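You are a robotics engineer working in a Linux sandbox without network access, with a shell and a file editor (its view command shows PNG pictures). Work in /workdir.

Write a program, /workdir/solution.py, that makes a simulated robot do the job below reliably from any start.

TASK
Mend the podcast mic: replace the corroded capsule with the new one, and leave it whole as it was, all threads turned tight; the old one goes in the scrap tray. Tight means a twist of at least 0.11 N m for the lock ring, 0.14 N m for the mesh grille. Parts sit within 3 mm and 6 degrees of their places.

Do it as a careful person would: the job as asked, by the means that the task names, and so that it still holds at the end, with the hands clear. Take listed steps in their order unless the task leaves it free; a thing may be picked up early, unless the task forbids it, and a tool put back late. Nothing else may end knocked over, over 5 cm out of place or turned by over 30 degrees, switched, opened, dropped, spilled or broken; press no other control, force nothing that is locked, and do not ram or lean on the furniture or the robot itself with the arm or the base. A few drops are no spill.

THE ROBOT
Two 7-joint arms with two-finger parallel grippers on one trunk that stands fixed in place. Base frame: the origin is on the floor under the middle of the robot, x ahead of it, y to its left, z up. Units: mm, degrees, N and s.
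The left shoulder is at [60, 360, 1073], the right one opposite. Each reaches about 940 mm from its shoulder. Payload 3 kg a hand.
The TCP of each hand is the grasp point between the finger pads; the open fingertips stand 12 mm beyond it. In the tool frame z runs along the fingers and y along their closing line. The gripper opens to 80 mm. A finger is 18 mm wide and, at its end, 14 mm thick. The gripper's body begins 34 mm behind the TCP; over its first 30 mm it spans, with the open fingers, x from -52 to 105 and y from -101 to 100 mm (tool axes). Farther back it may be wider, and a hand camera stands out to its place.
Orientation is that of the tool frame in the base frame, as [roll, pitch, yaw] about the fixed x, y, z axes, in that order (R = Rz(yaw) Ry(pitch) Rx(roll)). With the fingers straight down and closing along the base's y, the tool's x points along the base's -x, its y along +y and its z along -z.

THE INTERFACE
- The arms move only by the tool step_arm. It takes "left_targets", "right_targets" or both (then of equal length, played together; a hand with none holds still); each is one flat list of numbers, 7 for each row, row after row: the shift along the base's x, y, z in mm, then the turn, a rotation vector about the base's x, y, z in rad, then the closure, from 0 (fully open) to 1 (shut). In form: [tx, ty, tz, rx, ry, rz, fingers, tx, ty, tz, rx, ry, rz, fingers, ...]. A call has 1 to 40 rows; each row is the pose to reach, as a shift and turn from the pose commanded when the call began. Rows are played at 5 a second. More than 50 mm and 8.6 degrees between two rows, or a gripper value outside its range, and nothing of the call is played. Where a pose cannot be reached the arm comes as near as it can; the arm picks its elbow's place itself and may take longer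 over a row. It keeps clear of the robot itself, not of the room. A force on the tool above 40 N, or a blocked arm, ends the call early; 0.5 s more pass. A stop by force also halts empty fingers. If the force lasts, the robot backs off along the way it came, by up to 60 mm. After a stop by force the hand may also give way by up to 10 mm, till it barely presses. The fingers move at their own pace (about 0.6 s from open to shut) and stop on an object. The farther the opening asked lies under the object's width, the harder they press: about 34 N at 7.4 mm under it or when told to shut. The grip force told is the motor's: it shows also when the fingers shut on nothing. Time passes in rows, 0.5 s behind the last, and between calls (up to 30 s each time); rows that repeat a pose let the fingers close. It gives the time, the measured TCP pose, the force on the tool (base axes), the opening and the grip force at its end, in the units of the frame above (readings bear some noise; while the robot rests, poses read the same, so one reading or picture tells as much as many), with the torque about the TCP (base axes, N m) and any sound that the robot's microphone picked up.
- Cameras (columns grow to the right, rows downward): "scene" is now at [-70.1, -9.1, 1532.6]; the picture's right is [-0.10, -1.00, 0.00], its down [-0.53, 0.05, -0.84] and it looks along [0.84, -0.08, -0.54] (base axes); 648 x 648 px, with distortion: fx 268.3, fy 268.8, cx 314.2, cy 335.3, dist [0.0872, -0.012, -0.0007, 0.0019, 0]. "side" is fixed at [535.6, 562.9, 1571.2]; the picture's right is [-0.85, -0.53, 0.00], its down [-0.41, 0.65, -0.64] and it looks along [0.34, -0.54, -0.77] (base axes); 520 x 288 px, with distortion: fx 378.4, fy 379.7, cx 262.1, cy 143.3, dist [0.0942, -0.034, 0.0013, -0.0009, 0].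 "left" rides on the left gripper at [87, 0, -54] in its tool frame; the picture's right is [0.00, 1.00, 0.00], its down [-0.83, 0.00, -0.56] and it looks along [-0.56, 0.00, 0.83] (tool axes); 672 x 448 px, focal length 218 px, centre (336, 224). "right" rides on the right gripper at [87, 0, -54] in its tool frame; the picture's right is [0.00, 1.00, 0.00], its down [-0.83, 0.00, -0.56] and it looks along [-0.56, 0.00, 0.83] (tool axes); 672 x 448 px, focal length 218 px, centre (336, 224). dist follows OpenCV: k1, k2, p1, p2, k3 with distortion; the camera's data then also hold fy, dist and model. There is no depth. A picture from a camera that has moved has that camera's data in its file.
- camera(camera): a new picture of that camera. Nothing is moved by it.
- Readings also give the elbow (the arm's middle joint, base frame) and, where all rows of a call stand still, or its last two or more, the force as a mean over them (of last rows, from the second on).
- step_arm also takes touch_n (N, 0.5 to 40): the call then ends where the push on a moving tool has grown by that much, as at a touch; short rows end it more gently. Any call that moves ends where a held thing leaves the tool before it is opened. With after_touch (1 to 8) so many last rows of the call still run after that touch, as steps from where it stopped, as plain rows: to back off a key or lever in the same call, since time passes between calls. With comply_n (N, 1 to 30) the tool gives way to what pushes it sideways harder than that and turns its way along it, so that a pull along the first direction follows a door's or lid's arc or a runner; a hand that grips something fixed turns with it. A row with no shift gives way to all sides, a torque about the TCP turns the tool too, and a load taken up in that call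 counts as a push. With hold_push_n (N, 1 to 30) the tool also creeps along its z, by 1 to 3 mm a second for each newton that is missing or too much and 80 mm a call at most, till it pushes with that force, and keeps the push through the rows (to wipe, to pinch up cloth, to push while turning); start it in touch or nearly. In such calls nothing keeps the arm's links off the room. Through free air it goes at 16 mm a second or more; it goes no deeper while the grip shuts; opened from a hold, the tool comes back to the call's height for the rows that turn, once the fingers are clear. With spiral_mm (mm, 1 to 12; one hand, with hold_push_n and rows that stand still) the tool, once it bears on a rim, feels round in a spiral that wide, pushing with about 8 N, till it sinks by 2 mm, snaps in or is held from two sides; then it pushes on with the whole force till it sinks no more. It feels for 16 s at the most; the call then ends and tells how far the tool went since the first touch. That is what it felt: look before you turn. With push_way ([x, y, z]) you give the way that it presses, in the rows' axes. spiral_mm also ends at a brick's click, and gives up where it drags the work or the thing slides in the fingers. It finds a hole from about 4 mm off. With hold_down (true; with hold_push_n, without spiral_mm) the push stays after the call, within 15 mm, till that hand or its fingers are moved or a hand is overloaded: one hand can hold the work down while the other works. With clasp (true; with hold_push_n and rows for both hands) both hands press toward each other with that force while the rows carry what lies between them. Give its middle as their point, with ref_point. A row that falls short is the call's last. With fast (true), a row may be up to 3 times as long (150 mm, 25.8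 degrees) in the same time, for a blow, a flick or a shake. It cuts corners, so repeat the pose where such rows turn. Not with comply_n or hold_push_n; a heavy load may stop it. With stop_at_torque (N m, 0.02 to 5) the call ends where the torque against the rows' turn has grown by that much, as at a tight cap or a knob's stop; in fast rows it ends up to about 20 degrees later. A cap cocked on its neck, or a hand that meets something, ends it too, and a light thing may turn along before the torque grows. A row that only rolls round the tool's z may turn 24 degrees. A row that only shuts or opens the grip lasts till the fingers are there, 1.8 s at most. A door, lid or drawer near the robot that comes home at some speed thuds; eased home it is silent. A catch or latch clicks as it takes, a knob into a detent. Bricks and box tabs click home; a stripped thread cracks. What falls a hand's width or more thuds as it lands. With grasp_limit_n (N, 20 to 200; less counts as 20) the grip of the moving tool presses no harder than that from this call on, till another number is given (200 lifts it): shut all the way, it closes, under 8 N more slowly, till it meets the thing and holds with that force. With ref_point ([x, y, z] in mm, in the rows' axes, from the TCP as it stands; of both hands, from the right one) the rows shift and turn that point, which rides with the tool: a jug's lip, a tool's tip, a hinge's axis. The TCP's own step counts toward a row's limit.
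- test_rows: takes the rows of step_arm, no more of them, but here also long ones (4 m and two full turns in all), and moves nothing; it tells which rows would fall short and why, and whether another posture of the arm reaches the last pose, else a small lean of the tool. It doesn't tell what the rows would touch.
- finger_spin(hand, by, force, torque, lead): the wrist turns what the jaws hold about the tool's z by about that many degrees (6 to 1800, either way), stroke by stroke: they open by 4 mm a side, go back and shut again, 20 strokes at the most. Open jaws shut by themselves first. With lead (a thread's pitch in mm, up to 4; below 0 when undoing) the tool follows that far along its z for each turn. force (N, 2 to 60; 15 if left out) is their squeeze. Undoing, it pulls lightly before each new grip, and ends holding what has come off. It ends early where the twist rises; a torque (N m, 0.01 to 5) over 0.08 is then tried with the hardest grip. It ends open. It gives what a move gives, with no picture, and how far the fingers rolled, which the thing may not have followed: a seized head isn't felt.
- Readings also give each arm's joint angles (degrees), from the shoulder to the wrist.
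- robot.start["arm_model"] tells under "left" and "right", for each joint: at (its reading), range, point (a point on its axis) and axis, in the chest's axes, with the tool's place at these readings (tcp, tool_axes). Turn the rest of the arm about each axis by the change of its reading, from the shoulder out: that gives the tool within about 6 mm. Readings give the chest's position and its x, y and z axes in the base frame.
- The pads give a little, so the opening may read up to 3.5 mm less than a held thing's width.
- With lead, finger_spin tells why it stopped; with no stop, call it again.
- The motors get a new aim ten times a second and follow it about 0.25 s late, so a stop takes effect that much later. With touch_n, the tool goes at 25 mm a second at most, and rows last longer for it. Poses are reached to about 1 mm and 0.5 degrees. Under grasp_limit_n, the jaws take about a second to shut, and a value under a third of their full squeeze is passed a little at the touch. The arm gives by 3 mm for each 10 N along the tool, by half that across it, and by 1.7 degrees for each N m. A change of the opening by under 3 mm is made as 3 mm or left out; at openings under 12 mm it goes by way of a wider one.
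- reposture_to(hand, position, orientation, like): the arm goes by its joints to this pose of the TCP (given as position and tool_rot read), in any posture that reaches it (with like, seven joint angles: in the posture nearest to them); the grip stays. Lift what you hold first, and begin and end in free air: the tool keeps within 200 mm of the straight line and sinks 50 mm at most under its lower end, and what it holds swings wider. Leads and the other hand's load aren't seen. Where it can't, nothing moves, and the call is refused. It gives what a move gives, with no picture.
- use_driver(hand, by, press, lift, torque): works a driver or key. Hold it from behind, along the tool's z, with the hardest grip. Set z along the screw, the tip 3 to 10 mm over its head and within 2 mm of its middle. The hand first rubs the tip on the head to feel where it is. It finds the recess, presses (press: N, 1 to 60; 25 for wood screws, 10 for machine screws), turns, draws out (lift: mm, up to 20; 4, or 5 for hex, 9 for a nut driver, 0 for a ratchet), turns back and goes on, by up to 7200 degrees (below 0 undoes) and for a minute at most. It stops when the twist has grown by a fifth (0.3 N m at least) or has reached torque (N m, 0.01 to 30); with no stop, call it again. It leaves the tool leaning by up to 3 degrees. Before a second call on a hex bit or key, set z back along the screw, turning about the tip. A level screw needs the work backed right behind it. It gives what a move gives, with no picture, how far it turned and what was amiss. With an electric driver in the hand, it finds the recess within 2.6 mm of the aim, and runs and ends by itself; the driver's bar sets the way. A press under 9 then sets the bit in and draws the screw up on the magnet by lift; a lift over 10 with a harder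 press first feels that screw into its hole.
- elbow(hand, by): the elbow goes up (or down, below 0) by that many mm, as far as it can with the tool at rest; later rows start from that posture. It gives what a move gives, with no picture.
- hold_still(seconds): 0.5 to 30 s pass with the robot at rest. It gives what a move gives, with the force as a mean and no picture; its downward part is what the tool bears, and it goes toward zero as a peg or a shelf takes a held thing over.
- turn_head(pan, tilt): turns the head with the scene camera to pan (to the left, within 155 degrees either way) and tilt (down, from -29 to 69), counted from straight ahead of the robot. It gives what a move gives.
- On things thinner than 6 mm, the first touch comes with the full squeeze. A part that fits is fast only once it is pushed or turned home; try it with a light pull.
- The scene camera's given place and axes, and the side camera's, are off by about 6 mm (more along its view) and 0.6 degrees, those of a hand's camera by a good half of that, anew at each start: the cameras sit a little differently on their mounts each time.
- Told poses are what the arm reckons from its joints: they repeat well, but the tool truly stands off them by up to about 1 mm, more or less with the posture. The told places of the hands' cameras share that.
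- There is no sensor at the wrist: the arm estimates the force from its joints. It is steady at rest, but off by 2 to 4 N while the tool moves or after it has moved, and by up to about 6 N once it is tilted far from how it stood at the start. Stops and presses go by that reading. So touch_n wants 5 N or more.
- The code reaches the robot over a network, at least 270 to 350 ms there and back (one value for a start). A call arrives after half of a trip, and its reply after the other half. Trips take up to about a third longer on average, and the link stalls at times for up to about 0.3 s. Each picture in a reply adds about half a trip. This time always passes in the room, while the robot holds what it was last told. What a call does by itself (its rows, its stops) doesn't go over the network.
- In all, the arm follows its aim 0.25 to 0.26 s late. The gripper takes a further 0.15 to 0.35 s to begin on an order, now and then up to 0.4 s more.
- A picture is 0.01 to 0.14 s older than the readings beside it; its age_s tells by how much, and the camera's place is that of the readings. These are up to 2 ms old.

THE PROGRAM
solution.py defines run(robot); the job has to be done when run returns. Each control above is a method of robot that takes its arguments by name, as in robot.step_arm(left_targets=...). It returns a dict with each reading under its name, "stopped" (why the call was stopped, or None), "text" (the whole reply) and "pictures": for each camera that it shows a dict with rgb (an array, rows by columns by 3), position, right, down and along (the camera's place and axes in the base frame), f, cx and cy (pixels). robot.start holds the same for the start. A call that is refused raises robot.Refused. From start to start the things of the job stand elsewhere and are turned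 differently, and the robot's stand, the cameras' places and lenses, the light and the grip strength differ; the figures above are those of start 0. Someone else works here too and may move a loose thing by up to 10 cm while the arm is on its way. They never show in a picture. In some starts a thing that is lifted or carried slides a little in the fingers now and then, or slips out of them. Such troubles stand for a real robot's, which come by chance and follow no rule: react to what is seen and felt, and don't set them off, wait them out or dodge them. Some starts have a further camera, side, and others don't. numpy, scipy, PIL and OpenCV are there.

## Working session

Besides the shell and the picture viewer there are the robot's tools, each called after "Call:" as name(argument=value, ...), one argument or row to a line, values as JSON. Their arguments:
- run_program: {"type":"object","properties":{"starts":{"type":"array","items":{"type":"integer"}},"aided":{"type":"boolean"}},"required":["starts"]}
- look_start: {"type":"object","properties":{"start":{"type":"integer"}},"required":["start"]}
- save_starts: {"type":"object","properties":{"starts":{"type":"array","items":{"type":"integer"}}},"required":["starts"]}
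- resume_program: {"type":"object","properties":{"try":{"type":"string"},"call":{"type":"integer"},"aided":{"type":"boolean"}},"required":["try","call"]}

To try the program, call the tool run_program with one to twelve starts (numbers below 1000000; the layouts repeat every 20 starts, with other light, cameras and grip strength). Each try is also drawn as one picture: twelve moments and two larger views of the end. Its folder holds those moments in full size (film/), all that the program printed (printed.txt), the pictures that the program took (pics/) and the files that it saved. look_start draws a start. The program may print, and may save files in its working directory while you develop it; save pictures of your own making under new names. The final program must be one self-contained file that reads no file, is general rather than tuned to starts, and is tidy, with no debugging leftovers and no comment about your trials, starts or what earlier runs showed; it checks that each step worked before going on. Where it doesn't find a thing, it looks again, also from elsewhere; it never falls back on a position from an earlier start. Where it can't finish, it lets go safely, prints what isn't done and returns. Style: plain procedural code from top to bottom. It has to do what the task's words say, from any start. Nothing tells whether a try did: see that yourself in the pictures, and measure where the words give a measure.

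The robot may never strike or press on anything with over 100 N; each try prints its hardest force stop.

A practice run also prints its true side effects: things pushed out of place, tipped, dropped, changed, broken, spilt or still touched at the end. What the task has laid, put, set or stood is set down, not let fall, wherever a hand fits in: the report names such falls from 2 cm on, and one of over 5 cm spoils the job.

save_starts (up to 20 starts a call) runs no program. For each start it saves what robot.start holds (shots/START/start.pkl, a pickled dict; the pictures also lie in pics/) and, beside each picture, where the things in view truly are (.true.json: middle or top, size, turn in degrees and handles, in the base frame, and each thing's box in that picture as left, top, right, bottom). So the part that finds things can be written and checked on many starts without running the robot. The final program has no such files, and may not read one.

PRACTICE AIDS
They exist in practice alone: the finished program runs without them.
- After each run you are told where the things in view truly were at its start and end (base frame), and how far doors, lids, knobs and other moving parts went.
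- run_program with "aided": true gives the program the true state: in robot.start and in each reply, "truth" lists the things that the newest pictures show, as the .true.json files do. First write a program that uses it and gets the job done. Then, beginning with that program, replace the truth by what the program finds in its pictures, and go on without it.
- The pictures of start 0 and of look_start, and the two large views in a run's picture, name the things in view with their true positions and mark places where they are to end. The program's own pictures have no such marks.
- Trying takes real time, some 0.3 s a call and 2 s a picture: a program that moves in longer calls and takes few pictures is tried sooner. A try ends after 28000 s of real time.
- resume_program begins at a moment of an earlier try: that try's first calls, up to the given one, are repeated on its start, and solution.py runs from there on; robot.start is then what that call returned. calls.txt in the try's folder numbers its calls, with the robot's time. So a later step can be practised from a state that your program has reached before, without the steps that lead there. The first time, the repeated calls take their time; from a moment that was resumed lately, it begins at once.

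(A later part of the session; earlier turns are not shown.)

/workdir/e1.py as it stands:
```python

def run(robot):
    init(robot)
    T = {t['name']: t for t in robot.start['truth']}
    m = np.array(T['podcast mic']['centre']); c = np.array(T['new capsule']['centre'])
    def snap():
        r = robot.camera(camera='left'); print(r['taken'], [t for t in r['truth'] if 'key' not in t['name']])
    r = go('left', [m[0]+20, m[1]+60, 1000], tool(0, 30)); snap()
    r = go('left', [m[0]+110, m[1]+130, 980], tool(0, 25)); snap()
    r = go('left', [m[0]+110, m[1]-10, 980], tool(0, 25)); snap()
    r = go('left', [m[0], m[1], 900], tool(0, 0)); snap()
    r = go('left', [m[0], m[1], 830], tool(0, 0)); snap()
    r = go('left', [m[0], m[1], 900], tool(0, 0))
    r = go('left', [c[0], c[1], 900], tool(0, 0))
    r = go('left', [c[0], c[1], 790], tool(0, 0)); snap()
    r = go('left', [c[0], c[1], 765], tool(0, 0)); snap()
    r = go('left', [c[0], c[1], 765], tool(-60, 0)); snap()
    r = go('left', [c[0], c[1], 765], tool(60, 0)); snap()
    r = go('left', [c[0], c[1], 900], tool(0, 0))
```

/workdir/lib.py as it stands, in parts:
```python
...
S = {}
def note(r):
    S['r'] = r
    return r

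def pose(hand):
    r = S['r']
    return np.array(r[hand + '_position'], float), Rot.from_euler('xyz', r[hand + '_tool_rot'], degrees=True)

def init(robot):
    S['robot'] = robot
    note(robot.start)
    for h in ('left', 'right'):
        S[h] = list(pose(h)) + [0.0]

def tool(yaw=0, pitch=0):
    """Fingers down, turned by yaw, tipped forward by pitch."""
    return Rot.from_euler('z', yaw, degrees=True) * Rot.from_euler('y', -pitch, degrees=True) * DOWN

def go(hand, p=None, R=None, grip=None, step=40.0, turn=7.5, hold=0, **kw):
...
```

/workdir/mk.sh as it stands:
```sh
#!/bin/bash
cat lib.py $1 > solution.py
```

View /workdir/pics/a.png

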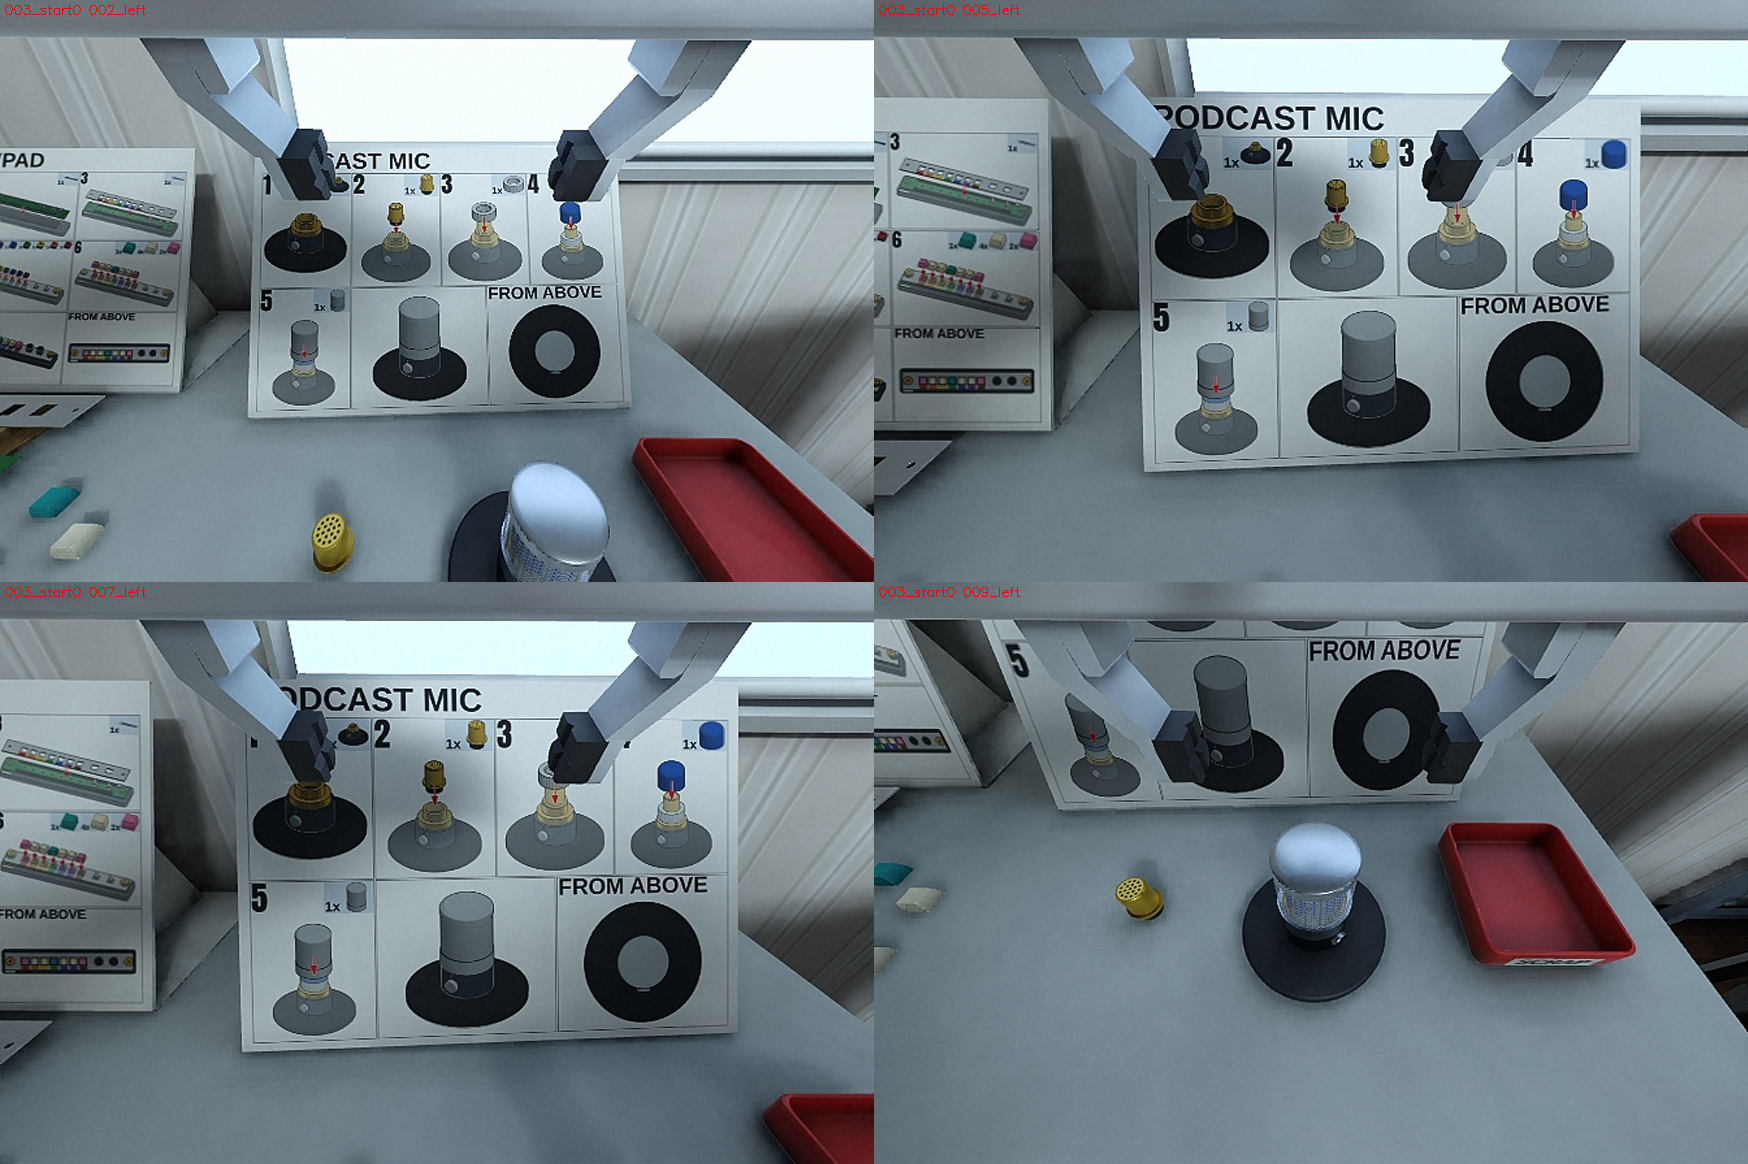

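View /workdir/pics/b.png

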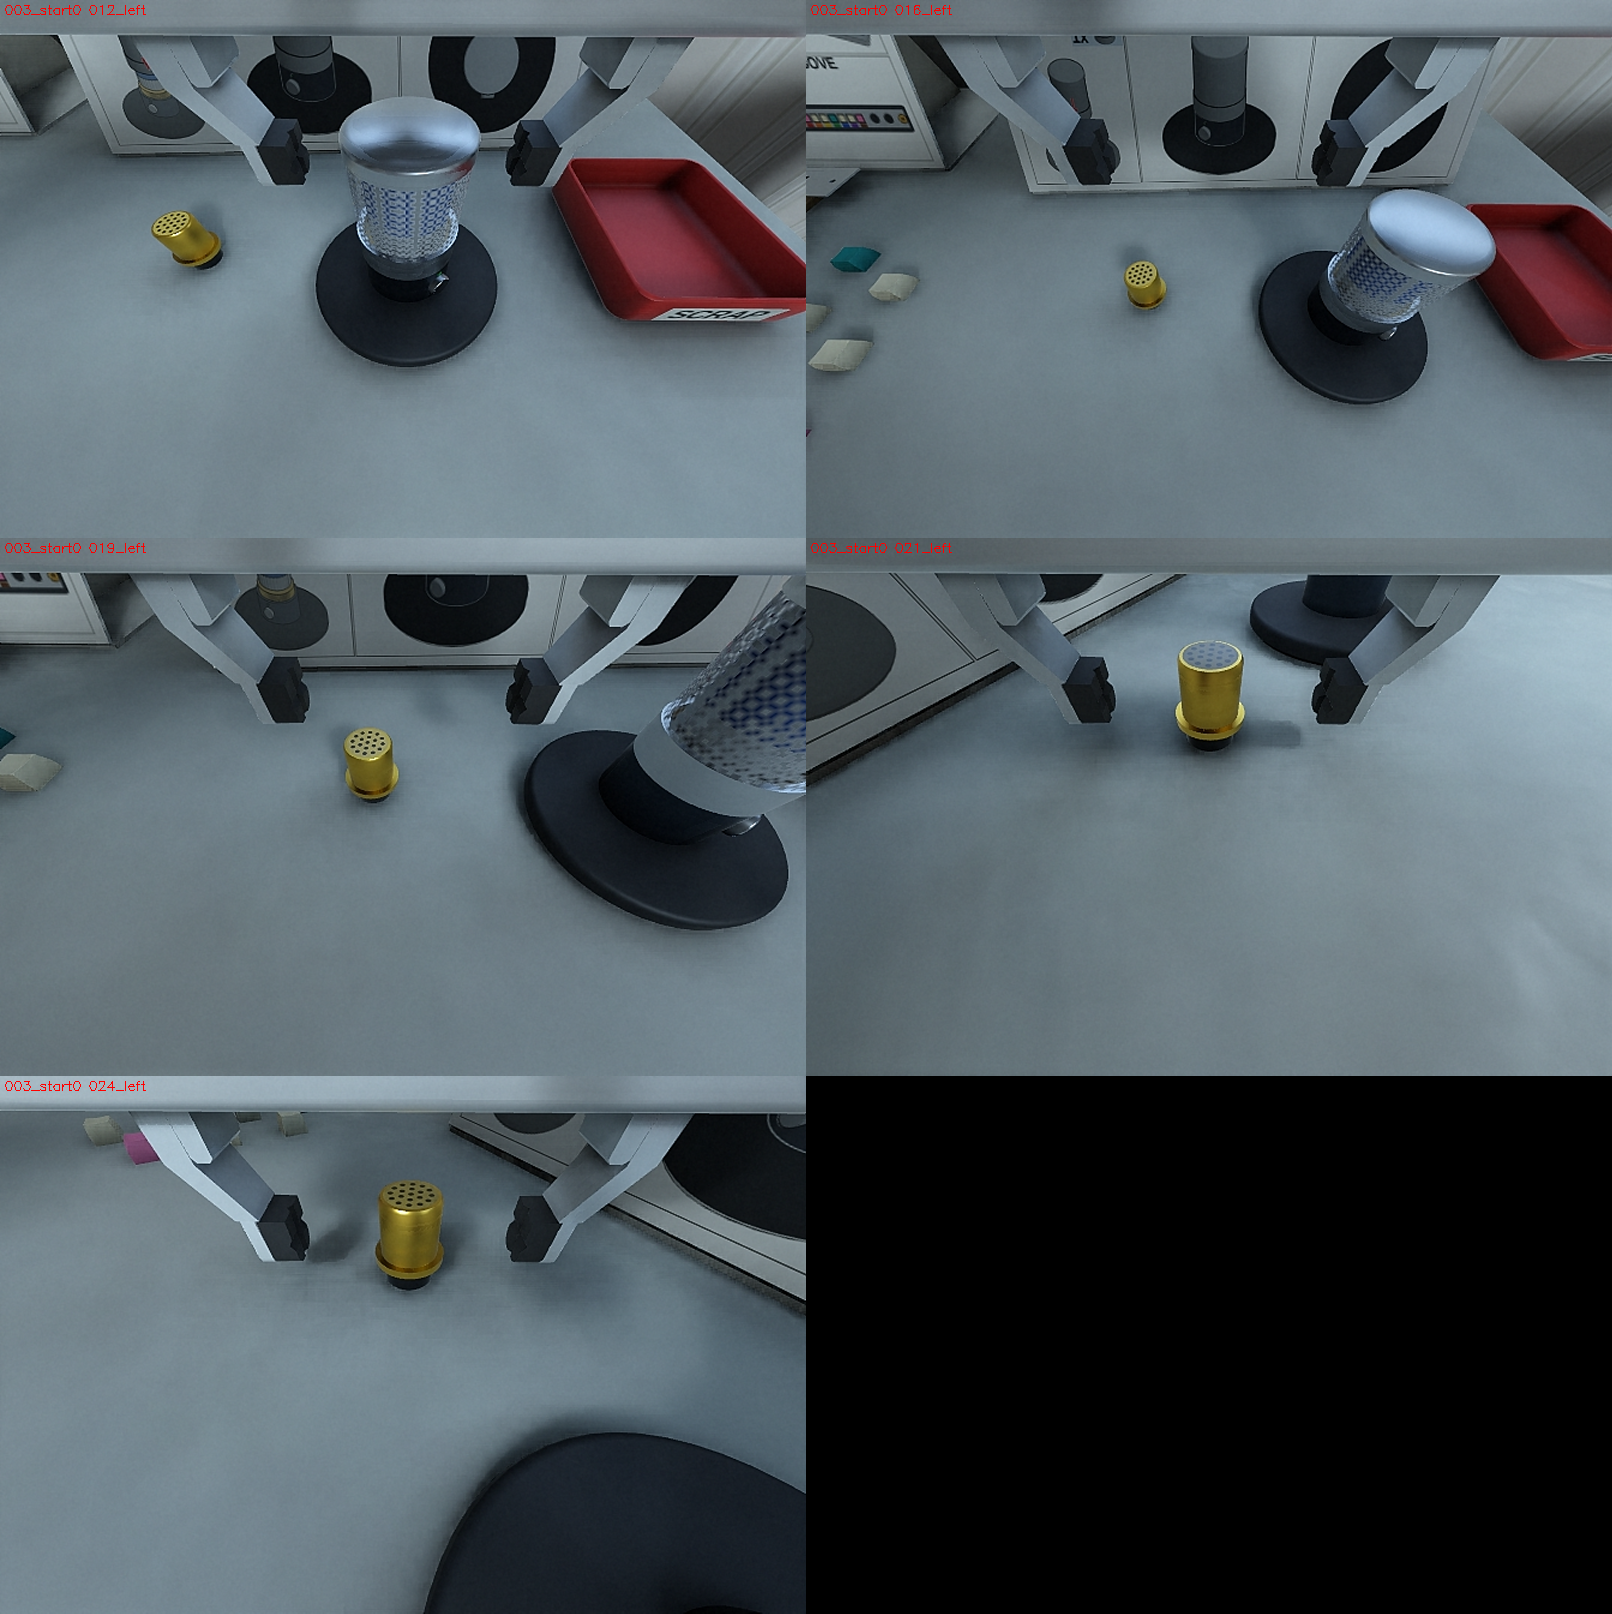

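```bash
cd /workdir; for f in runs/003_start0/pics/0*_left.json; do echo $f; cat $f; echo; done; grep -o "'mesh grille'[^}]*" runs/003_start0/printed.txt
```

```text
runs/003_start0/pics/000_left.json
{"position": [365.4, 276.3, 1057.7], "right": [0.0002, 1.0, 0.0007], "down": [0.8262, -0.0005, 0.5632], "along": [0.5632, 0.0004, -0.8262], "f": 217.5, "cx": 336.0, "cy": 224.0, "age_s": 0.078}
runs/003_start0/pics/002_left.json
{"position": [747.3, 196.6, 1003.0], "right": [-0.0031, 1.0, 0.0048], "down": [0.4355, -0.0029, 0.9002], "along": [0.9002, 0.0048, -0.4355], "f": 217.5, "cx": 336.0, "cy": 224.0, "age_s": 0.098}
runs/003_start0/pics/005_left.json
{"position": [836.7, 267.2, 992.1], "right": [0.0054, 1.0, -0.0012], "down": [0.5111, -0.0017, 0.8595], "along": [0.8595, -0.0053, -0.5111], "f": 217.5, "cx": 336.0, "cy": 224.0, "age_s": 0.096}
runs/003_start0/pics/007_left.json
{"position": [835.2, 243.8, 991.5], "right": [0.0054, 1.0, -0.001], "down": [0.5104, -0.0019, 0.86], "along": [0.86, -0.0052, -0.5104], "f": 217.5, "cx": 336.0, "cy": 224.0, "age_s": 0.093}
runs/003_start0/pics/009_left.json
{"position": [741.9, 136.5, 954.0], "right": [-0.0031, 1.0, 0.0025], "down": [0.8282, 0.0012, 0.5605], "along": [0.5605, 0.0038, -0.8282], "f": 217.5, "cx": 336.0, "cy": 224.0, "age_s": 0.075}
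runs/003_start0/pics/012_left.json
{"position": [742.6, 136.2, 885.2], "right": [-0.0028, 1.0, 0.0017], "down": [0.8276, 0.0014, 0.5614], "along": [0.5614, 0.003, -0.8276], "f": 217.5, "cx": 336.0, "cy": 224.0, "age_s": 0.073}
runs/003_start0/pics/016_left.json
{"position": [756.6, 224.6, 917.7], "right": [-0.0021, 1.0, 0.0004], "down": [0.8303, 0.0016, 0.5575], "along": [0.5574, 0.0016, -0.8303], "f": 217.5, "cx": 336.0, "cy": 224.0, "age_s": 0.101}
runs/003_start0/pics/019_left.json
{"position": [758.9, 253.4, 857.0], "right": [-0.0018, 1.0, -0.0031], "down": [0.8316, 0.0031, 0.5554], "along": [0.5555, -0.0016, -0.8316], "f": 217.5, "cx": 336.0, "cy": 224.0, "age_s": 0.075}
runs/003_start0/pics/021_left.json
{"position": [800.0, 345.4, 819.0], "right": [0.8651, 0.5016, 0.0019], "down": [0.4135, -0.7151, 0.5638], "along": [0.2842, -0.4869, -0.826], "f": 217.5, "cx": 336.0, "cy": 224.0, "age_s": 0.095}
runs/003_start0/pics/024_left.json
{"position": [800.7, 195.7, 819.5], "right": [-0.8666, 0.4989, -0.003], "down": [0.4109, 0.7172, 0.5628], "along": [0.2829, 0.4866, -0.8265], "f": 217.5, "cx": 336.0, "cy": 224.0, "age_s": 0.086}
'mesh grille', 'centre': [829.0, 137.0, 808.0], 'size': [48.0, 48.0, 60.0], 'yaw': -48.0, 'tilt': 0, 'foot_top_z': [778.0, 838.0]
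'mesh grille', 'centre': [829.0, 137.0, 808.0], 'size': [48.0, 48.0, 60.0], 'yaw': -48.0, 'tilt': 0, 'foot_top_z': [778.0, 838.0]
'mesh grille', 'centre': [829.0, 137.0, 808.0], 'size': [48.0, 48.0, 60.0], 'yaw': -48.0, 'tilt': 0, 'foot_top_z': [778.0, 838.0]
'mesh grille', 'centre': [829.0, 137.0, 808.0], 'size': [48.0, 48.0, 60.0], 'yaw': -48.0, 'tilt': 0, 'foot_top_z': [778.0, 838.0]
'mesh grille', 'centre': [829.0, 137.0, 808.0], 'size': [48.0, 48.0, 60.0], 'yaw': -48.0, 'tilt': 0, 'foot_top_z': [778.0, 838.0]
'mesh grille', 'centre': [829.0, 137.0, 808.0], 'size': [48.0, 48.0, 60.0], 'yaw': -48.0, 'tilt': 0, 'foot_top_z': [778.0, 838.0]
'mesh grille', 'centre': [829.0, 137.0, 808.0], 'size': [48.0, 48.0, 60.0], 'yaw': -48.0, 'tilt': 0, 'foot_top_z': [778.0, 838.0]
'mesh grille', 'centre': [829.0, 137.0, 808.0], 'size': [48.0, 48.0, 60.0], 'yaw': -47.0, 'tilt': 0, 'foot_top_z': [778.0, 838.0]
'mesh grille', 'centre': [829.0, 137.0, 808.0], 'size': [48.0, 48.0, 60.0], 'yaw': -47.0, 'tilt': 0, 'foot_top_z': [778.0, 838.0]
```

```bash
cd /workdir; python3 - <<'E'
s=open('lib.py').read()
s=s.replace("""    return r

def pose""","""    return r

KNOWN = ('time_s', 'left_', 'right_', 'chest', 'head', 'left joints', 'right joints')
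def show(tag, r, hand):
    extra = [l for l in r['text'].split('\\n') if not l.startswith(KNOWN)]
    print(f"[{r['time_s']}] {tag} {hand[0]} p={r[hand+'_position']} r={r[hand+'_tool_rot']} F={r[hand+'_ft_force']} M={r[hand+'_moment']} gap={r[hand+'_finger_gap']} g={r[hand+'_grasp_force']} stop={r['stopped']} {extra}")

def pose""",1)
s=s.replace("""**kw))
    return r""","""**kw))
    show('go %s' % np.round(p, 1), r, hand)
    return r""")
open('lib.py','w').write(s)
E
sed -i "s/; print(r\['taken'\].*//" e1.py; ./mk.sh e1.py
```

```text
(no output)
```

Call:
run_program(
  starts=[0],
  aided=true,
)

```text
start 0: the program ran to its end; ended at 28 s after 21 calls; force stops 1, the hardest at 40 N; side effects: none; picture: runs/004_start0/film.png
truly, at the start (base frame, mm): podcast mic middle [829.0, 137.0, 768.0], turned -48.0 degrees; new capsule middle [844.0, 271.0, 757.0], turned 54.0 degrees; pop liner middle [829.0, 137.0, 816.0], turned -48.0 degrees; mesh grille middle [829.0, 137.0, 808.0], turned -48.0 degrees; pod scrap top [860.0, -30.0, 744.0], turned -90.0 degrees; scrap tray middle [860.0, -30.0, 754.0], turned -90.0 degrees; pink keycap middle [750.0, 462.0, 746.0], turned -90.0 degrees; cream keycap middle [725.0, 510.0, 746.0], turned -90.0 degrees
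truly, at the end (base frame, mm): podcast mic middle [829.0, 137.0, 768.0], turned -48.0 degrees; new capsule middle [844.0, 271.0, 757.0], turned 54.0 degrees; pop liner middle [829.0, 136.0, 816.0], turned -48.0 degrees; mesh grille middle [829.0, 137.0, 808.0], turned -47.0 degrees; pod scrap top [860.0, -30.0, 744.0], turned -90.0 degrees; cream keycap middle [850.0, 462.0, 746.0], turned -90.0 degrees; cream keycap middle [800.0, 462.0, 746.0], turned -90.0 degrees; pink keycap middle [750.0, 462.0, 746.0], turned -90.0 degrees; microphone leaflet middle [1061.0, 196.0, 873.0], turned -88.0 degrees; cream keycap middle [825.0, 510.0, 746.0], turned -90.0 degrees; teal keycap middle [875.0, 510.0, 746.0], turned -90.0 degrees; pink keycap middle [775.0, 510.0, 746.0], turned -90.0 degrees; cream keycap middle [725.0, 510.0, 746.0], turned -90.0 degrees; scrap tray middle [860.0, -30.0, 754.0], turned -90.0 degrees; black knob middle [720.0, 615.0, 748.0], turned -90.0 degrees; black knob middle [720.0, 670.0, 748.0], turned -90.0 degrees
39. 127. 980.] l p=[936.5, 243.5, 979.4] r=[-179.9, 25.2, 179.7] F=[-1.2, 1.5, 1.7] M=[-0.24, 0.05, -0.2] gap=80.0 g=0.0 stop=None ['left hand out of reach, approached as far as the arm can: row 1 (row 1: the arm is stretched; short by 12.0 mm and 0.0 degrees)']
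[9.1] go [829. 137. 900.] l p=[828.6, 137.2, 899.4] r=[179.9, 0.0, -179.8] F=[1.8, 0.1, -0.4] M=[0.02, 0.15, 0.1] gap=80.0 g=0.1 stop=None []
[11.0] go [829. 137. 830.] l p=[829.5, 137.0, 830.9] r=[-180.0, -0.1, -179.8] F=[-0.1, -1.0, -1.0] M=[0.1, -0.07, -0.04] gap=80.0 g=0.0 stop=None []
[12.9] go [829. 137. 900.] l p=[828.3, 137.1, 900.1] r=[-180.0, 0.1, 179.7] F=[0.5, -1.0, -0.3] M=[0.03, 0.08, -0.03] gap=80.0 g=0.0 stop=None []
[14.5] go [844. 271. 900.] l p=[838.4, 203.1, 900.3] r=[-179.9, -0.3, -179.9] F=[-0.6, -1.1, -0.7] M=[0.06, -0.08, 0.05] gap=80.0 g=0.1 stop=None ['left hand out of reach, approached as far as the arm can: row 3 (row 3: joint 4 at its end (1 is at the shoulder); short by 34.0 mm and 0.0 degrees)']
[15.7] go [844. 271. 790.] l p=[843.1, 225.6, 863.0] r=[-179.9, -0.3, -179.9] F=[0.5, -1.2, -0.9] M=[0.23, 0.07, 0.0] gap=80.0 g=0.0 stop=None ['left hand out of reach, approached as far as the arm can: row 2 (row 2: joint 4 at its end (1 is at the shoulder); short by 22.0 mm and 0.0 degrees)']
[17.7] go [844. 271. 765.] l p=[845.3, 253.8, 802.1] r=[-179.7, -0.5, -179.9] F=[0.6, 0.6, -0.1] M=[-0.09, 0.04, -0.01] gap=80.0 g=0.0 stop=stopped in row 3 (left hand): the force on the tool passed its limit at 40 N (the readings are from after the stop); the commanded pose is now the measured one ['stops so far: 1, the hardest at 40 N', 'stopped in row 3 (left hand): the force on the tool passed its limit at 40 N (the readings are from after the stop); the commanded pose is now the measured one']
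[21.1] go [844. 271. 765.] l p=[843.6, 270.9, 765.1] r=[179.9, 0.2, 120.1] F=[0.3, -1.0, -0.2] M=[0.13, 0.08, 0.08] gap=80.0 g=0.0 stop=None ['stops so far: 1, the hardest at 40 N']
[25.6] go [844. 271. 765.] l p=[844.3, 271.0, 765.6] r=[-179.8, 0.0, -119.9] F=[0.3, -0.8, 0.5] M=[0.09, 0.16, -0.04] gap=80.0 g=0.1 stop=None ['stops so far: 1, the hardest at 40 N']
[27.5] go [844. 271. 900.] l p=[846.3, 271.0, 794.8] r=[179.8, -0.1, -133.6] F=[-0.2, -0.8, -0.5] M=[0.12, 0.1, 0.0] gap=80.0 g=0.1 stop=None ['left hand out of reach, approached as far as the arm can: row 3 (row 3: joint 4 at its end (1 is at the shoulder); short by 15.0 mm and 7.0 degrees)', 'stops so far: 1, the hardest at 40 N']
```

```bash
cd /workdir; cat runs/004_start0/printed.txt
```

```text
[2.9] go [ 849.  197. 1000.] l p=[849.6, 197.5, 999.9] r=[179.7, 29.9, -179.9] F=[-3.2, 1.6, 0.8] M=[-0.2, -0.18, -0.01] gap=80.0 g=0.2 stop=None []
[5.1] go [939. 267. 980.] l p=[937.7, 266.3, 981.1] r=[-179.8, 25.1, 179.7] F=[-1.7, 1.2, -0.3] M=[-0.11, -0.2, -0.04] gap=80.0 g=0.1 stop=None []
[6.8] go [939. 127. 980.] l p=[936.5, 243.5, 979.4] r=[-179.9, 25.2, 179.7] F=[-1.2, 1.5, 1.7] M=[-0.24, 0.05, -0.2] gap=80.0 g=0.0 stop=None ['left hand out of reach, approached as far as the arm can: row 1 (row 1: the arm is stretched; short by 12.0 mm and 0.0 degrees)']
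[9.1] go [829. 137. 900.] l p=[828.6, 137.2, 899.4] r=[179.9, 0.0, -179.8] F=[1.8, 0.1, -0.4] M=[0.02, 0.15, 0.1] gap=80.0 g=0.1 stop=None []
[11.0] go [829. 137. 830.] l p=[829.5, 137.0, 830.9] r=[-180.0, -0.1, -179.8] F=[-0.1, -1.0, -1.0] M=[0.1, -0.07, -0.04] gap=80.0 g=0.0 stop=None []
[12.9] go [829. 137. 900.] l p=[828.3, 137.1, 900.1] r=[-180.0, 0.1, 179.7] F=[0.5, -1.0, -0.3] M=[0.03, 0.08, -0.03] gap=80.0 g=0.0 stop=None []
[14.5] go [844. 271. 900.] l p=[838.4, 203.1, 900.3] r=[-179.9, -0.3, -179.9] F=[-0.6, -1.1, -0.7] M=[0.06, -0.08, 0.05] gap=80.0 g=0.1 stop=None ['left hand out of reach, approached as far as the arm can: row 3 (row 3: joint 4 at its end (1 is at the shoulder); short by 34.0 mm and 0.0 degrees)']
[15.7] go [844. 271. 790.] l p=[843.1, 225.6, 863.0] r=[-179.9, -0.3, -179.9] F=[0.5, -1.2, -0.9] M=[0.23, 0.07, 0.0] gap=80.0 g=0.0 stop=None ['left hand out of reach, approached as far as the arm can: row 2 (row 2: joint 4 at its end (1 is at the shoulder); short by 22.0 mm and 0.0 degrees)']
[17.7] go [844. 271. 765.] l p=[845.3, 253.8, 802.1] r=[-179.7, -0.5, -179.9] F=[0.6, 0.6, -0.1] M=[-0.09, 0.04, -0.01] gap=80.0 g=0.0 stop=stopped in row 3 (left hand): the force on the tool passed its limit at 40 N (the readings are from after the stop); the commanded pose is now the measured one ['stops so far: 1, the hardest at 40 N', 'stopped in row 3 (left hand): the force on the tool passed its limit at 40 N (the readings are from after the stop); the commanded pose is now the measured one']
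[21.1] go [844. 271. 765.] l p=[843.6, 270.9, 765.1] r=[179.9, 0.2, 120.1] F=[0.3, -1.0, -0.2] M=[0.13, 0.08, 0.08] gap=80.0 g=0.0 stop=None ['stops so far: 1, the hardest at 40 N']
[25.6] go [844. 271. 765.] l p=[844.3, 271.0, 765.6] r=[-179.8, 0.0, -119.9] F=[0.3, -0.8, 0.5] M=[0.09, 0.16, -0.04] gap=80.0 g=0.1 stop=None ['stops so far: 1, the hardest at 40 N']
[27.5] go [844. 271. 900.] l p=[846.3, 271.0, 794.8] r=[179.8, -0.1, -133.6] F=[-0.2, -0.8, -0.5] M=[0.12, 0.1, 0.0] gap=80.0 g=0.1 stop=None ['left hand out of reach, approached as far as the arm can: row 3 (row 3: joint 4 at its end (1 is at the shoulder); short by 15.0 mm and 7.0 degrees)', 'stops so far: 1, the hardest at 40 N']
```

```bash
cd /workdir; cat >> lib.py <<'E'

def truth(name, cam='left'):
    r = S['robot'].camera(camera=cam)
    out = None
    for t in r['truth']:
        if 'key' not in t['name'] and 'knob' not in t['name'] and 'leaf' not in t['name'] and 'scrap' not in t['name']:
            print('    ', t['name'], t.get('centre'), t['size'], t['yaw'], t.get('tilt'), t.get('foot_top_z'), {k: v for k, v in t.items() if k not in ('name', 'centre', 'size', 'yaw', 'tilt', 'foot_top_z')})
        if t['name'] == name:
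            out = t
    return out

def spin(hand, **kw):
    r = note(S['robot'].finger_spin(hand=hand, **kw))
    show('spin %s' % kw, r, hand)
    print('     joints', r[hand + '_joint angles'])
    return r

def closure(gap):
    return 1 - gap / 80.0
E
cat > e2.py <<'E'

def run(robot):
    init(robot)
    T = {t['name']: t for t in robot.start['truth']}
    m = np.array(T['podcast mic']['centre'])
    go('left', [m[0], m[1], 900], tool(0, 0))
    go('left', [m[0], m[1], 828], tool(0, 0)); truth('')
    spin('left', by=-90, force=30, lead=-1.5); truth('')
    spin('left', by=-360, force=30, lead=-1.5); truth('')
E
./mk.sh e2.py
```

```text
(no output)
```

Call:
run_program(
  starts=[3],
  aided=true,
)

```text
start 3: the program ran to its end; ended at 50 s after 7 calls; force stops 0; side effects: none; picture: runs/005_start3/film.png
truly, at the start (base frame, mm): podcast mic middle [678.0, 38.0, 768.0], turned -70.0 degrees; new capsule middle [760.0, 182.0, 757.0], turned 155.0 degrees; pop liner middle [678.0, 38.0, 816.0], turned -70.0 degrees; lock ring middle [678.0, 38.0, 795.0], turned -70.0 degrees; mesh grille middle [678.0, 38.0, 808.0], turned -70.0 degrees; pod scrap top [810.0, -130.0, 744.0], turned -90.0 degrees; scrap tray middle [810.0, -130.0, 754.0], turned -90.0 degrees; cream keycap middle [675.0, 410.0, 746.0], turned -90.0 degrees; pink keycap middle [700.0, 362.0, 746.0], turned -90.0 degrees; pink keycap middle [725.0, 410.0, 746.0], turned -90.0 degrees; cream keycap middle [750.0, 362.0, 746.0], turned -90.0 degrees; black knob middle [670.0, 515.0, 748.0], turned -90.0 degrees; cream keycap middle [775.0, 410.0, 746.0], turned -90.0 degrees; cream keycap middle [800.0, 362.0, 746.0], turned -90.0 degrees
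truly, at the end (base frame, mm): podcast mic middle [678.0, 38.0, 768.0], turned -69.0 degrees; new capsule middle [760.0, 182.0, 757.0], turned 155.0 degrees; pop liner middle [678.0, 38.0, 816.0], turned -69.0 degrees; lock ring middle [678.0, 38.0, 795.0], turned -69.0 degrees; mesh grille middle [678.0, 38.0, 809.0], turned 19.0 degrees; pod scrap top [810.0, -130.0, 744.0], turned -90.0 degrees; scrap tray middle [810.0, -130.0, 754.0], turned -90.0 degrees; microphone leaflet middle [1000.0, 79.0, 873.0], turned -94.0 degrees; pink keycap middle [700.0, 362.0, 746.0], turned -90.0 degrees; cream keycap middle [750.0, 362.0, 746.0], turned -90.0 degrees; cream keycap middle [800.0, 362.0, 746.0], turned -90.0 degrees
[2.5] go [678.  38. 900.] l p=[678.4, 37.8, 900.0] r=[180.0, -0.1, 180.0] F=[-1.6, 0.2, 0.6] M=[0.02, -0.08, 0.01] gap=80.0 g=0.0 stop=None []
[3.7] go [678.  38. 828.] l p=[677.8, 37.5, 828.0] r=[-179.9, 0.1, 179.9] F=[-0.6, 0.5, 0.0] M=[0.04, -0.04, -0.09] gap=80.0 g=0.1 stop=None []
     podcast mic [678.0, 38.0, 768.0] [110.0, 110.0, 56.0] -70.0 0 [740.0, 796.0] {}
     new capsule [760.0, 182.0, 757.0] [27.0, 27.0, 34.0] 155.0 0 [740.0, 774.0] {}
     pop liner [678.0, 38.0, 816.0] [37.0, 37.0, 28.0] -70.0 0 [802.0, 830.0] {}
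     lock ring [678.0, 38.0, 795.0] [37.0, 37.0, 14.0] -70.0 0 [788.0, 802.0] {}
     mesh grille [678.0, 38.0, 808.0] [48.0, 48.0, 60.0] -70.0 0 [778.0, 838.0] {}
[12.8] spin {'by': -90, 'force': 30, 'lead': -1.5} l p=[678.3, 37.4, 828.0] r=[180.0, -0.1, -90.1] F=[-1.0, -0.4, 1.0] M=[0.0, -0.14, 0.03] gap=71.1 g=0.0 stop=None ['fingers rolled: -90.0', 'strokes: 2']
     joints [35.1, 43.9, -9.0, 90.9, 8.8, 45.8, 112.5]
     podcast mic [678.0, 38.0, 768.0] [110.0, 110.0, 56.0] -70.0 0 [740.0, 796.0] {}
     new capsule [760.0, 182.0, 757.0] [27.0, 27.0, 34.0] 155.0 0 [740.0, 774.0] {}
     pop liner [678.0, 38.0, 816.0] [37.0, 37.0, 28.0] -69.0 0 [802.0, 830.0] {}
     lock ring [678.0, 38.0, 795.0] [37.0, 37.0, 14.0] -70.0 0 [788.0, 802.0] {}
     mesh grille [678.0, 38.0, 808.0] [48.0, 48.0, 60.0] 20.0 0 [778.0, 838.0] {}
[48.9] spin {'by': -360, 'force': 30, 'lead': -1.5} l p=[678.2, 37.1, 829.2] r=[-180.0, -0.4, -89.9] F=[-0.9, -0.5, 0.4] M=[0.09, -0.13, -0.13] gap=71.1 g=0.1 stop=None ['fingers rolled: -360.0', 'strokes: 3']
     joints [37.0, 44.1, -11.2, 90.9, 11.3, 46.0, 111.1]
     podcast mic [678.0, 38.0, 768.0] [110.0, 110.0, 56.0] -69.0 0 [740.0, 796.0] {}
     new capsule [760.0, 182.0, 757.0] [27.0, 27.0, 34.0] 155.0 0 [740.0, 774.0] {}
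     pop liner [678.0, 38.0, 816.0] [37.0, 37.0, 28.0] -69.0 0 [802.0, 830.0] {}
     lock ring [678.0, 38.0, 795.0] [37.0, 37.0, 14.0] -69.0 0 [788.0, 802.0] {}
     mesh grille [678.0, 38.0, 809.0] [48.0, 48.0, 60.0] 19.0 0 [779.0, 839.0] {}
```

```bash
cd /workdir; cat runs/005*/printed.txt
```

```text
[2.5] go [678.  38. 900.] l p=[678.4, 37.8, 900.0] r=[180.0, -0.1, 180.0] F=[-1.6, 0.2, 0.6] M=[0.02, -0.08, 0.01] gap=80.0 g=0.0 stop=None []
[3.7] go [678.  38. 828.] l p=[677.8, 37.5, 828.0] r=[-179.9, 0.1, 179.9] F=[-0.6, 0.5, 0.0] M=[0.04, -0.04, -0.09] gap=80.0 g=0.1 stop=None []
     podcast mic [678.0, 38.0, 768.0] [110.0, 110.0, 56.0] -70.0 0 [740.0, 796.0] {}
     new capsule [760.0, 182.0, 757.0] [27.0, 27.0, 34.0] 155.0 0 [740.0, 774.0] {}
     pop liner [678.0, 38.0, 816.0] [37.0, 37.0, 28.0] -70.0 0 [802.0, 830.0] {}
     lock ring [678.0, 38.0, 795.0] [37.0, 37.0, 14.0] -70.0 0 [788.0, 802.0] {}
     mesh grille [678.0, 38.0, 808.0] [48.0, 48.0, 60.0] -70.0 0 [778.0, 838.0] {}
[12.8] spin {'by': -90, 'force': 30, 'lead': -1.5} l p=[678.3, 37.4, 828.0] r=[180.0, -0.1, -90.1] F=[-1.0, -0.4, 1.0] M=[0.0, -0.14, 0.03] gap=71.1 g=0.0 stop=None ['fingers rolled: -90.0', 'strokes: 2']
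     joints [35.1, 43.9, -9.0, 90.9, 8.8, 45.8, 112.5]
     podcast mic [678.0, 38.0, 768.0] [110.0, 110.0, 56.0] -70.0 0 [740.0, 796.0] {}
     new capsule [760.0, 182.0, 757.0] [27.0, 27.0, 34.0] 155.0 0 [740.0, 774.0] {}
     pop liner [678.0, 38.0, 816.0] [37.0, 37.0, 28.0] -69.0 0 [802.0, 830.0] {}
     lock ring [678.0, 38.0, 795.0] [37.0, 37.0, 14.0] -70.0 0 [788.0, 802.0] {}
     mesh grille [678.0, 38.0, 808.0] [48.0, 48.0, 60.0] 20.0 0 [778.0, 838.0] {}
[48.9] spin {'by': -360, 'force': 30, 'lead': -1.5} l p=[678.2, 37.1, 829.2] r=[-180.0, -0.4, -89.9] F=[-0.9, -0.5, 0.4] M=[0.09, -0.13, -0.13] gap=71.1 g=0.1 stop=None ['fingers rolled: -360.0', 'strokes: 3']
     joints [37.0, 44.1, -11.2, 90.9, 11.3, 46.0, 111.1]
     podcast mic [678.0, 38.0, 768.0] [110.0, 110.0, 56.0] -69.0 0 [740.0, 796.0] {}
     new capsule [760.0, 182.0, 757.0] [27.0, 27.0, 34.0] 155.0 0 [740.0, 774.0] {}
     pop liner [678.0, 38.0, 816.0] [37.0, 37.0, 28.0] -69.0 0 [802.0, 830.0] {}
     lock ring [678.0, 38.0, 795.0] [37.0, 37.0, 14.0] -69.0 0 [788.0, 802.0] {}
     mesh grille [678.0, 38.0, 809.0] [48.0, 48.0, 60.0] 19.0 0 [779.0, 839.0] {}
```

```bash
cd /workdir; cat > e2.py <<'E'

def run(robot):
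    init(robot)
    r = spin('left', by=-1080, force=30, lead=-1.5); truth('')
    S['left'][2] = 1.0 if r['left_grasp_force'] > 3 else 0
    p, R = pose('left')
    go('left', p + [0, 0, 10], grip=S['left'][2], step=3); truth('')
    go('left', p + [0, 0, 80], step=20); truth('')
E
./mk.sh e2.py; cat runs/005_start3/calls.txt
```

```text
1 2.5 s step_arm
2 3.7 s step_arm
3 4.0 s camera
4 12.8 s finger_spin
5 13.2 s camera
6 48.9 s finger_spin
7 49.2 s camera
```

Call:
resume_program(
  try="005_start3",
  call=6,
  aided=true,
)

```text
start 3: the program ran to its end; ended at 117 s after 6 calls; force stops 0; side effects: pod grille is still touched; picture: runs/006_start3/film.png
truly, at the start (base frame, mm): podcast mic middle [678.0, 38.0, 768.0], turned -70.0 degrees; new capsule middle [760.0, 182.0, 757.0], turned 155.0 degrees; pop liner middle [678.0, 38.0, 816.0], turned -70.0 degrees; lock ring middle [678.0, 38.0, 795.0], turned -70.0 degrees; mesh grille middle [678.0, 38.0, 808.0], turned -70.0 degrees; pod scrap top [810.0, -130.0, 744.0], turned -90.0 degrees; scrap tray middle [810.0, -130.0, 754.0], turned -90.0 degrees; cream keycap middle [675.0, 410.0, 746.0], turned -90.0 degrees; pink keycap middle [700.0, 362.0, 746.0], turned -90.0 degrees; pink keycap middle [725.0, 410.0, 746.0], turned -90.0 degrees; cream keycap middle [750.0, 362.0, 746.0], turned -90.0 degrees; black knob middle [670.0, 515.0, 748.0], turned -90.0 degrees; cream keycap middle [775.0, 410.0, 746.0], turned -90.0 degrees; cream keycap middle [800.0, 362.0, 746.0], turned -90.0 degrees
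truly, at the end (base frame, mm): podcast mic middle [679.0, 38.0, 768.0], turned -69.0 degrees; new capsule middle [760.0, 182.0, 757.0], turned 155.0 degrees; pop liner middle [678.0, 38.0, 816.0], turned -69.0 degrees; lock ring middle [679.0, 38.0, 795.0], turned -69.0 degrees; mesh grille middle [679.0, 39.0, 896.0], turned 18.0 degrees; pod scrap top [810.0, -130.0, 744.0], turned -90.0 degrees; scrap tray middle [810.0, -130.0, 754.0], turned -90.0 degrees; microphone leaflet middle [1000.0, 79.0, 873.0], turned -94.0 degrees; cream keycap middle [775.0, 410.0, 746.0], turned -90.0 degrees; teal keycap middle [825.0, 410.0, 746.0], turned -90.0 degrees
[112.2] spin {'by': -1080, 'force': 30, 'lead': -1.5} l p=[678.9, 37.8, 836.1] r=[-179.5, 0.3, -89.5] F=[-0.3, -0.3, 0.5] M=[-0.04, -0.1, -0.07] gap=46.4 g=27.6 stop=it has come off its thread and is still held ['fingers rolled: -720.0', 'strokes: 5', 'stopped: it has come off its thread and is still held']
     joints [39.4, 43.6, -14.0, 91.1, 12.6, 46.5, 110.9]
     podcast mic [679.0, 38.0, 768.0] [110.0, 110.0, 56.0] -69.0 0 [740.0, 796.0] {}
     new capsule [760.0, 182.0, 757.0] [27.0, 27.0, 34.0] 155.0 0 [740.0, 774.0] {}
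     pop liner [678.0, 38.0, 816.0] [37.0, 37.0, 28.0] -69.0 0 [802.0, 830.0] {}
     lock ring [679.0, 38.0, 795.0] [37.0, 37.0, 14.0] -69.0 0 [788.0, 802.0] {}
     mesh grille [679.0, 39.0, 816.0] [48.0, 48.0, 60.0] 18.0 0 [786.0, 846.0] {}
[114.3] go [678.9  37.8 846.1] l p=[678.3, 37.6, 846.9] r=[-179.5, 0.3, -89.5] F=[-0.3, -1.3, -0.2] M=[0.09, -0.13, -0.09] gap=46.4 g=39.7 stop=None []
     podcast mic [679.0, 38.0, 768.0] [110.0, 110.0, 56.0] -69.0 0 [740.0, 796.0] {}
     new capsule [760.0, 182.0, 757.0] [27.0, 27.0, 34.0] 155.0 0 [740.0, 774.0] {}
     pop liner [678.0, 38.0, 816.0] [37.0, 37.0, 28.0] -69.0 0 [802.0, 830.0] {}
     lock ring [679.0, 38.0, 795.0] [37.0, 37.0, 14.0] -69.0 0 [788.0, 802.0] {}
     mesh grille [678.0, 39.0, 827.0] [48.0, 48.0, 60.0] 18.0 0 [796.0, 857.0] {}
[116.5] go [678.9  37.8 916.1] l p=[679.7, 38.2, 915.8] r=[-179.5, 0.3, -89.5] F=[-1.1, -0.4, 0.8] M=[0.05, -0.04, -0.03] gap=46.4 g=40.0 stop=None []
     podcast mic [679.0, 38.0, 768.0] [110.0, 110.0, 56.0] -69.0 0 [740.0, 796.0] {}
     new capsule [760.0, 182.0, 757.0] [27.0, 27.0, 34.0] 155.0 0 [740.0, 774.0] {}
     pop liner [678.0, 38.0, 816.0] [37.0, 37.0, 28.0] -69.0 0 [802.0, 830.0] {}
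     lock ring [679.0, 38.0, 795.0] [37.0, 37.0, 14.0] -69.0 0 [788.0, 802.0] {}
     mesh grille [679.0, 39.0, 896.0] [48.0, 48.0, 60.0] 18.0 0 [865.0, 926.0] {}
```

```bash
cd /workdir; cat runs/006_start3/calls.txt; cat > e2.py <<'E'

def run(robot):
    init(robot)
    S['left'][2] = 1.0
    m = np.array([678.5, 38])
    go('left', None, tool(0)); truth('')
    go('left', [640, 230, 916]);
    go('left', [640, 230, 798]); truth('')
    go('left', [640, 230, 780], touch_n=6); truth('')
    go('left', grip=0, hold=3)
    go('left', [640, 230, 900]); truth('')
    go('left', [*m, 900]); truth('')
    go('left', [*m, 820]); truth('')
    go('left', grip=closure(40), hold=3)
    go('left', grip=closure(36), hold=3)
    go('left', grip=closure(32), hold=3); truth('')
    go('left', [*m, 830], step=2, hold=3); truth('')
    go('left', [*m, 870], step=10); truth('')
E
./mk.sh e2.py
```

```text
1 2.5 s step_arm
2 3.7 s step_arm
3 4.0 s camera
4 12.8 s finger_spin
5 13.2 s camera
6 48.9 s finger_spin
7 112.2 s finger_spin
8 112.5 s camera
9 114.3 s step_arm
10 114.7 s camera
11 116.5 s step_arm
12 116.8 s camera
```

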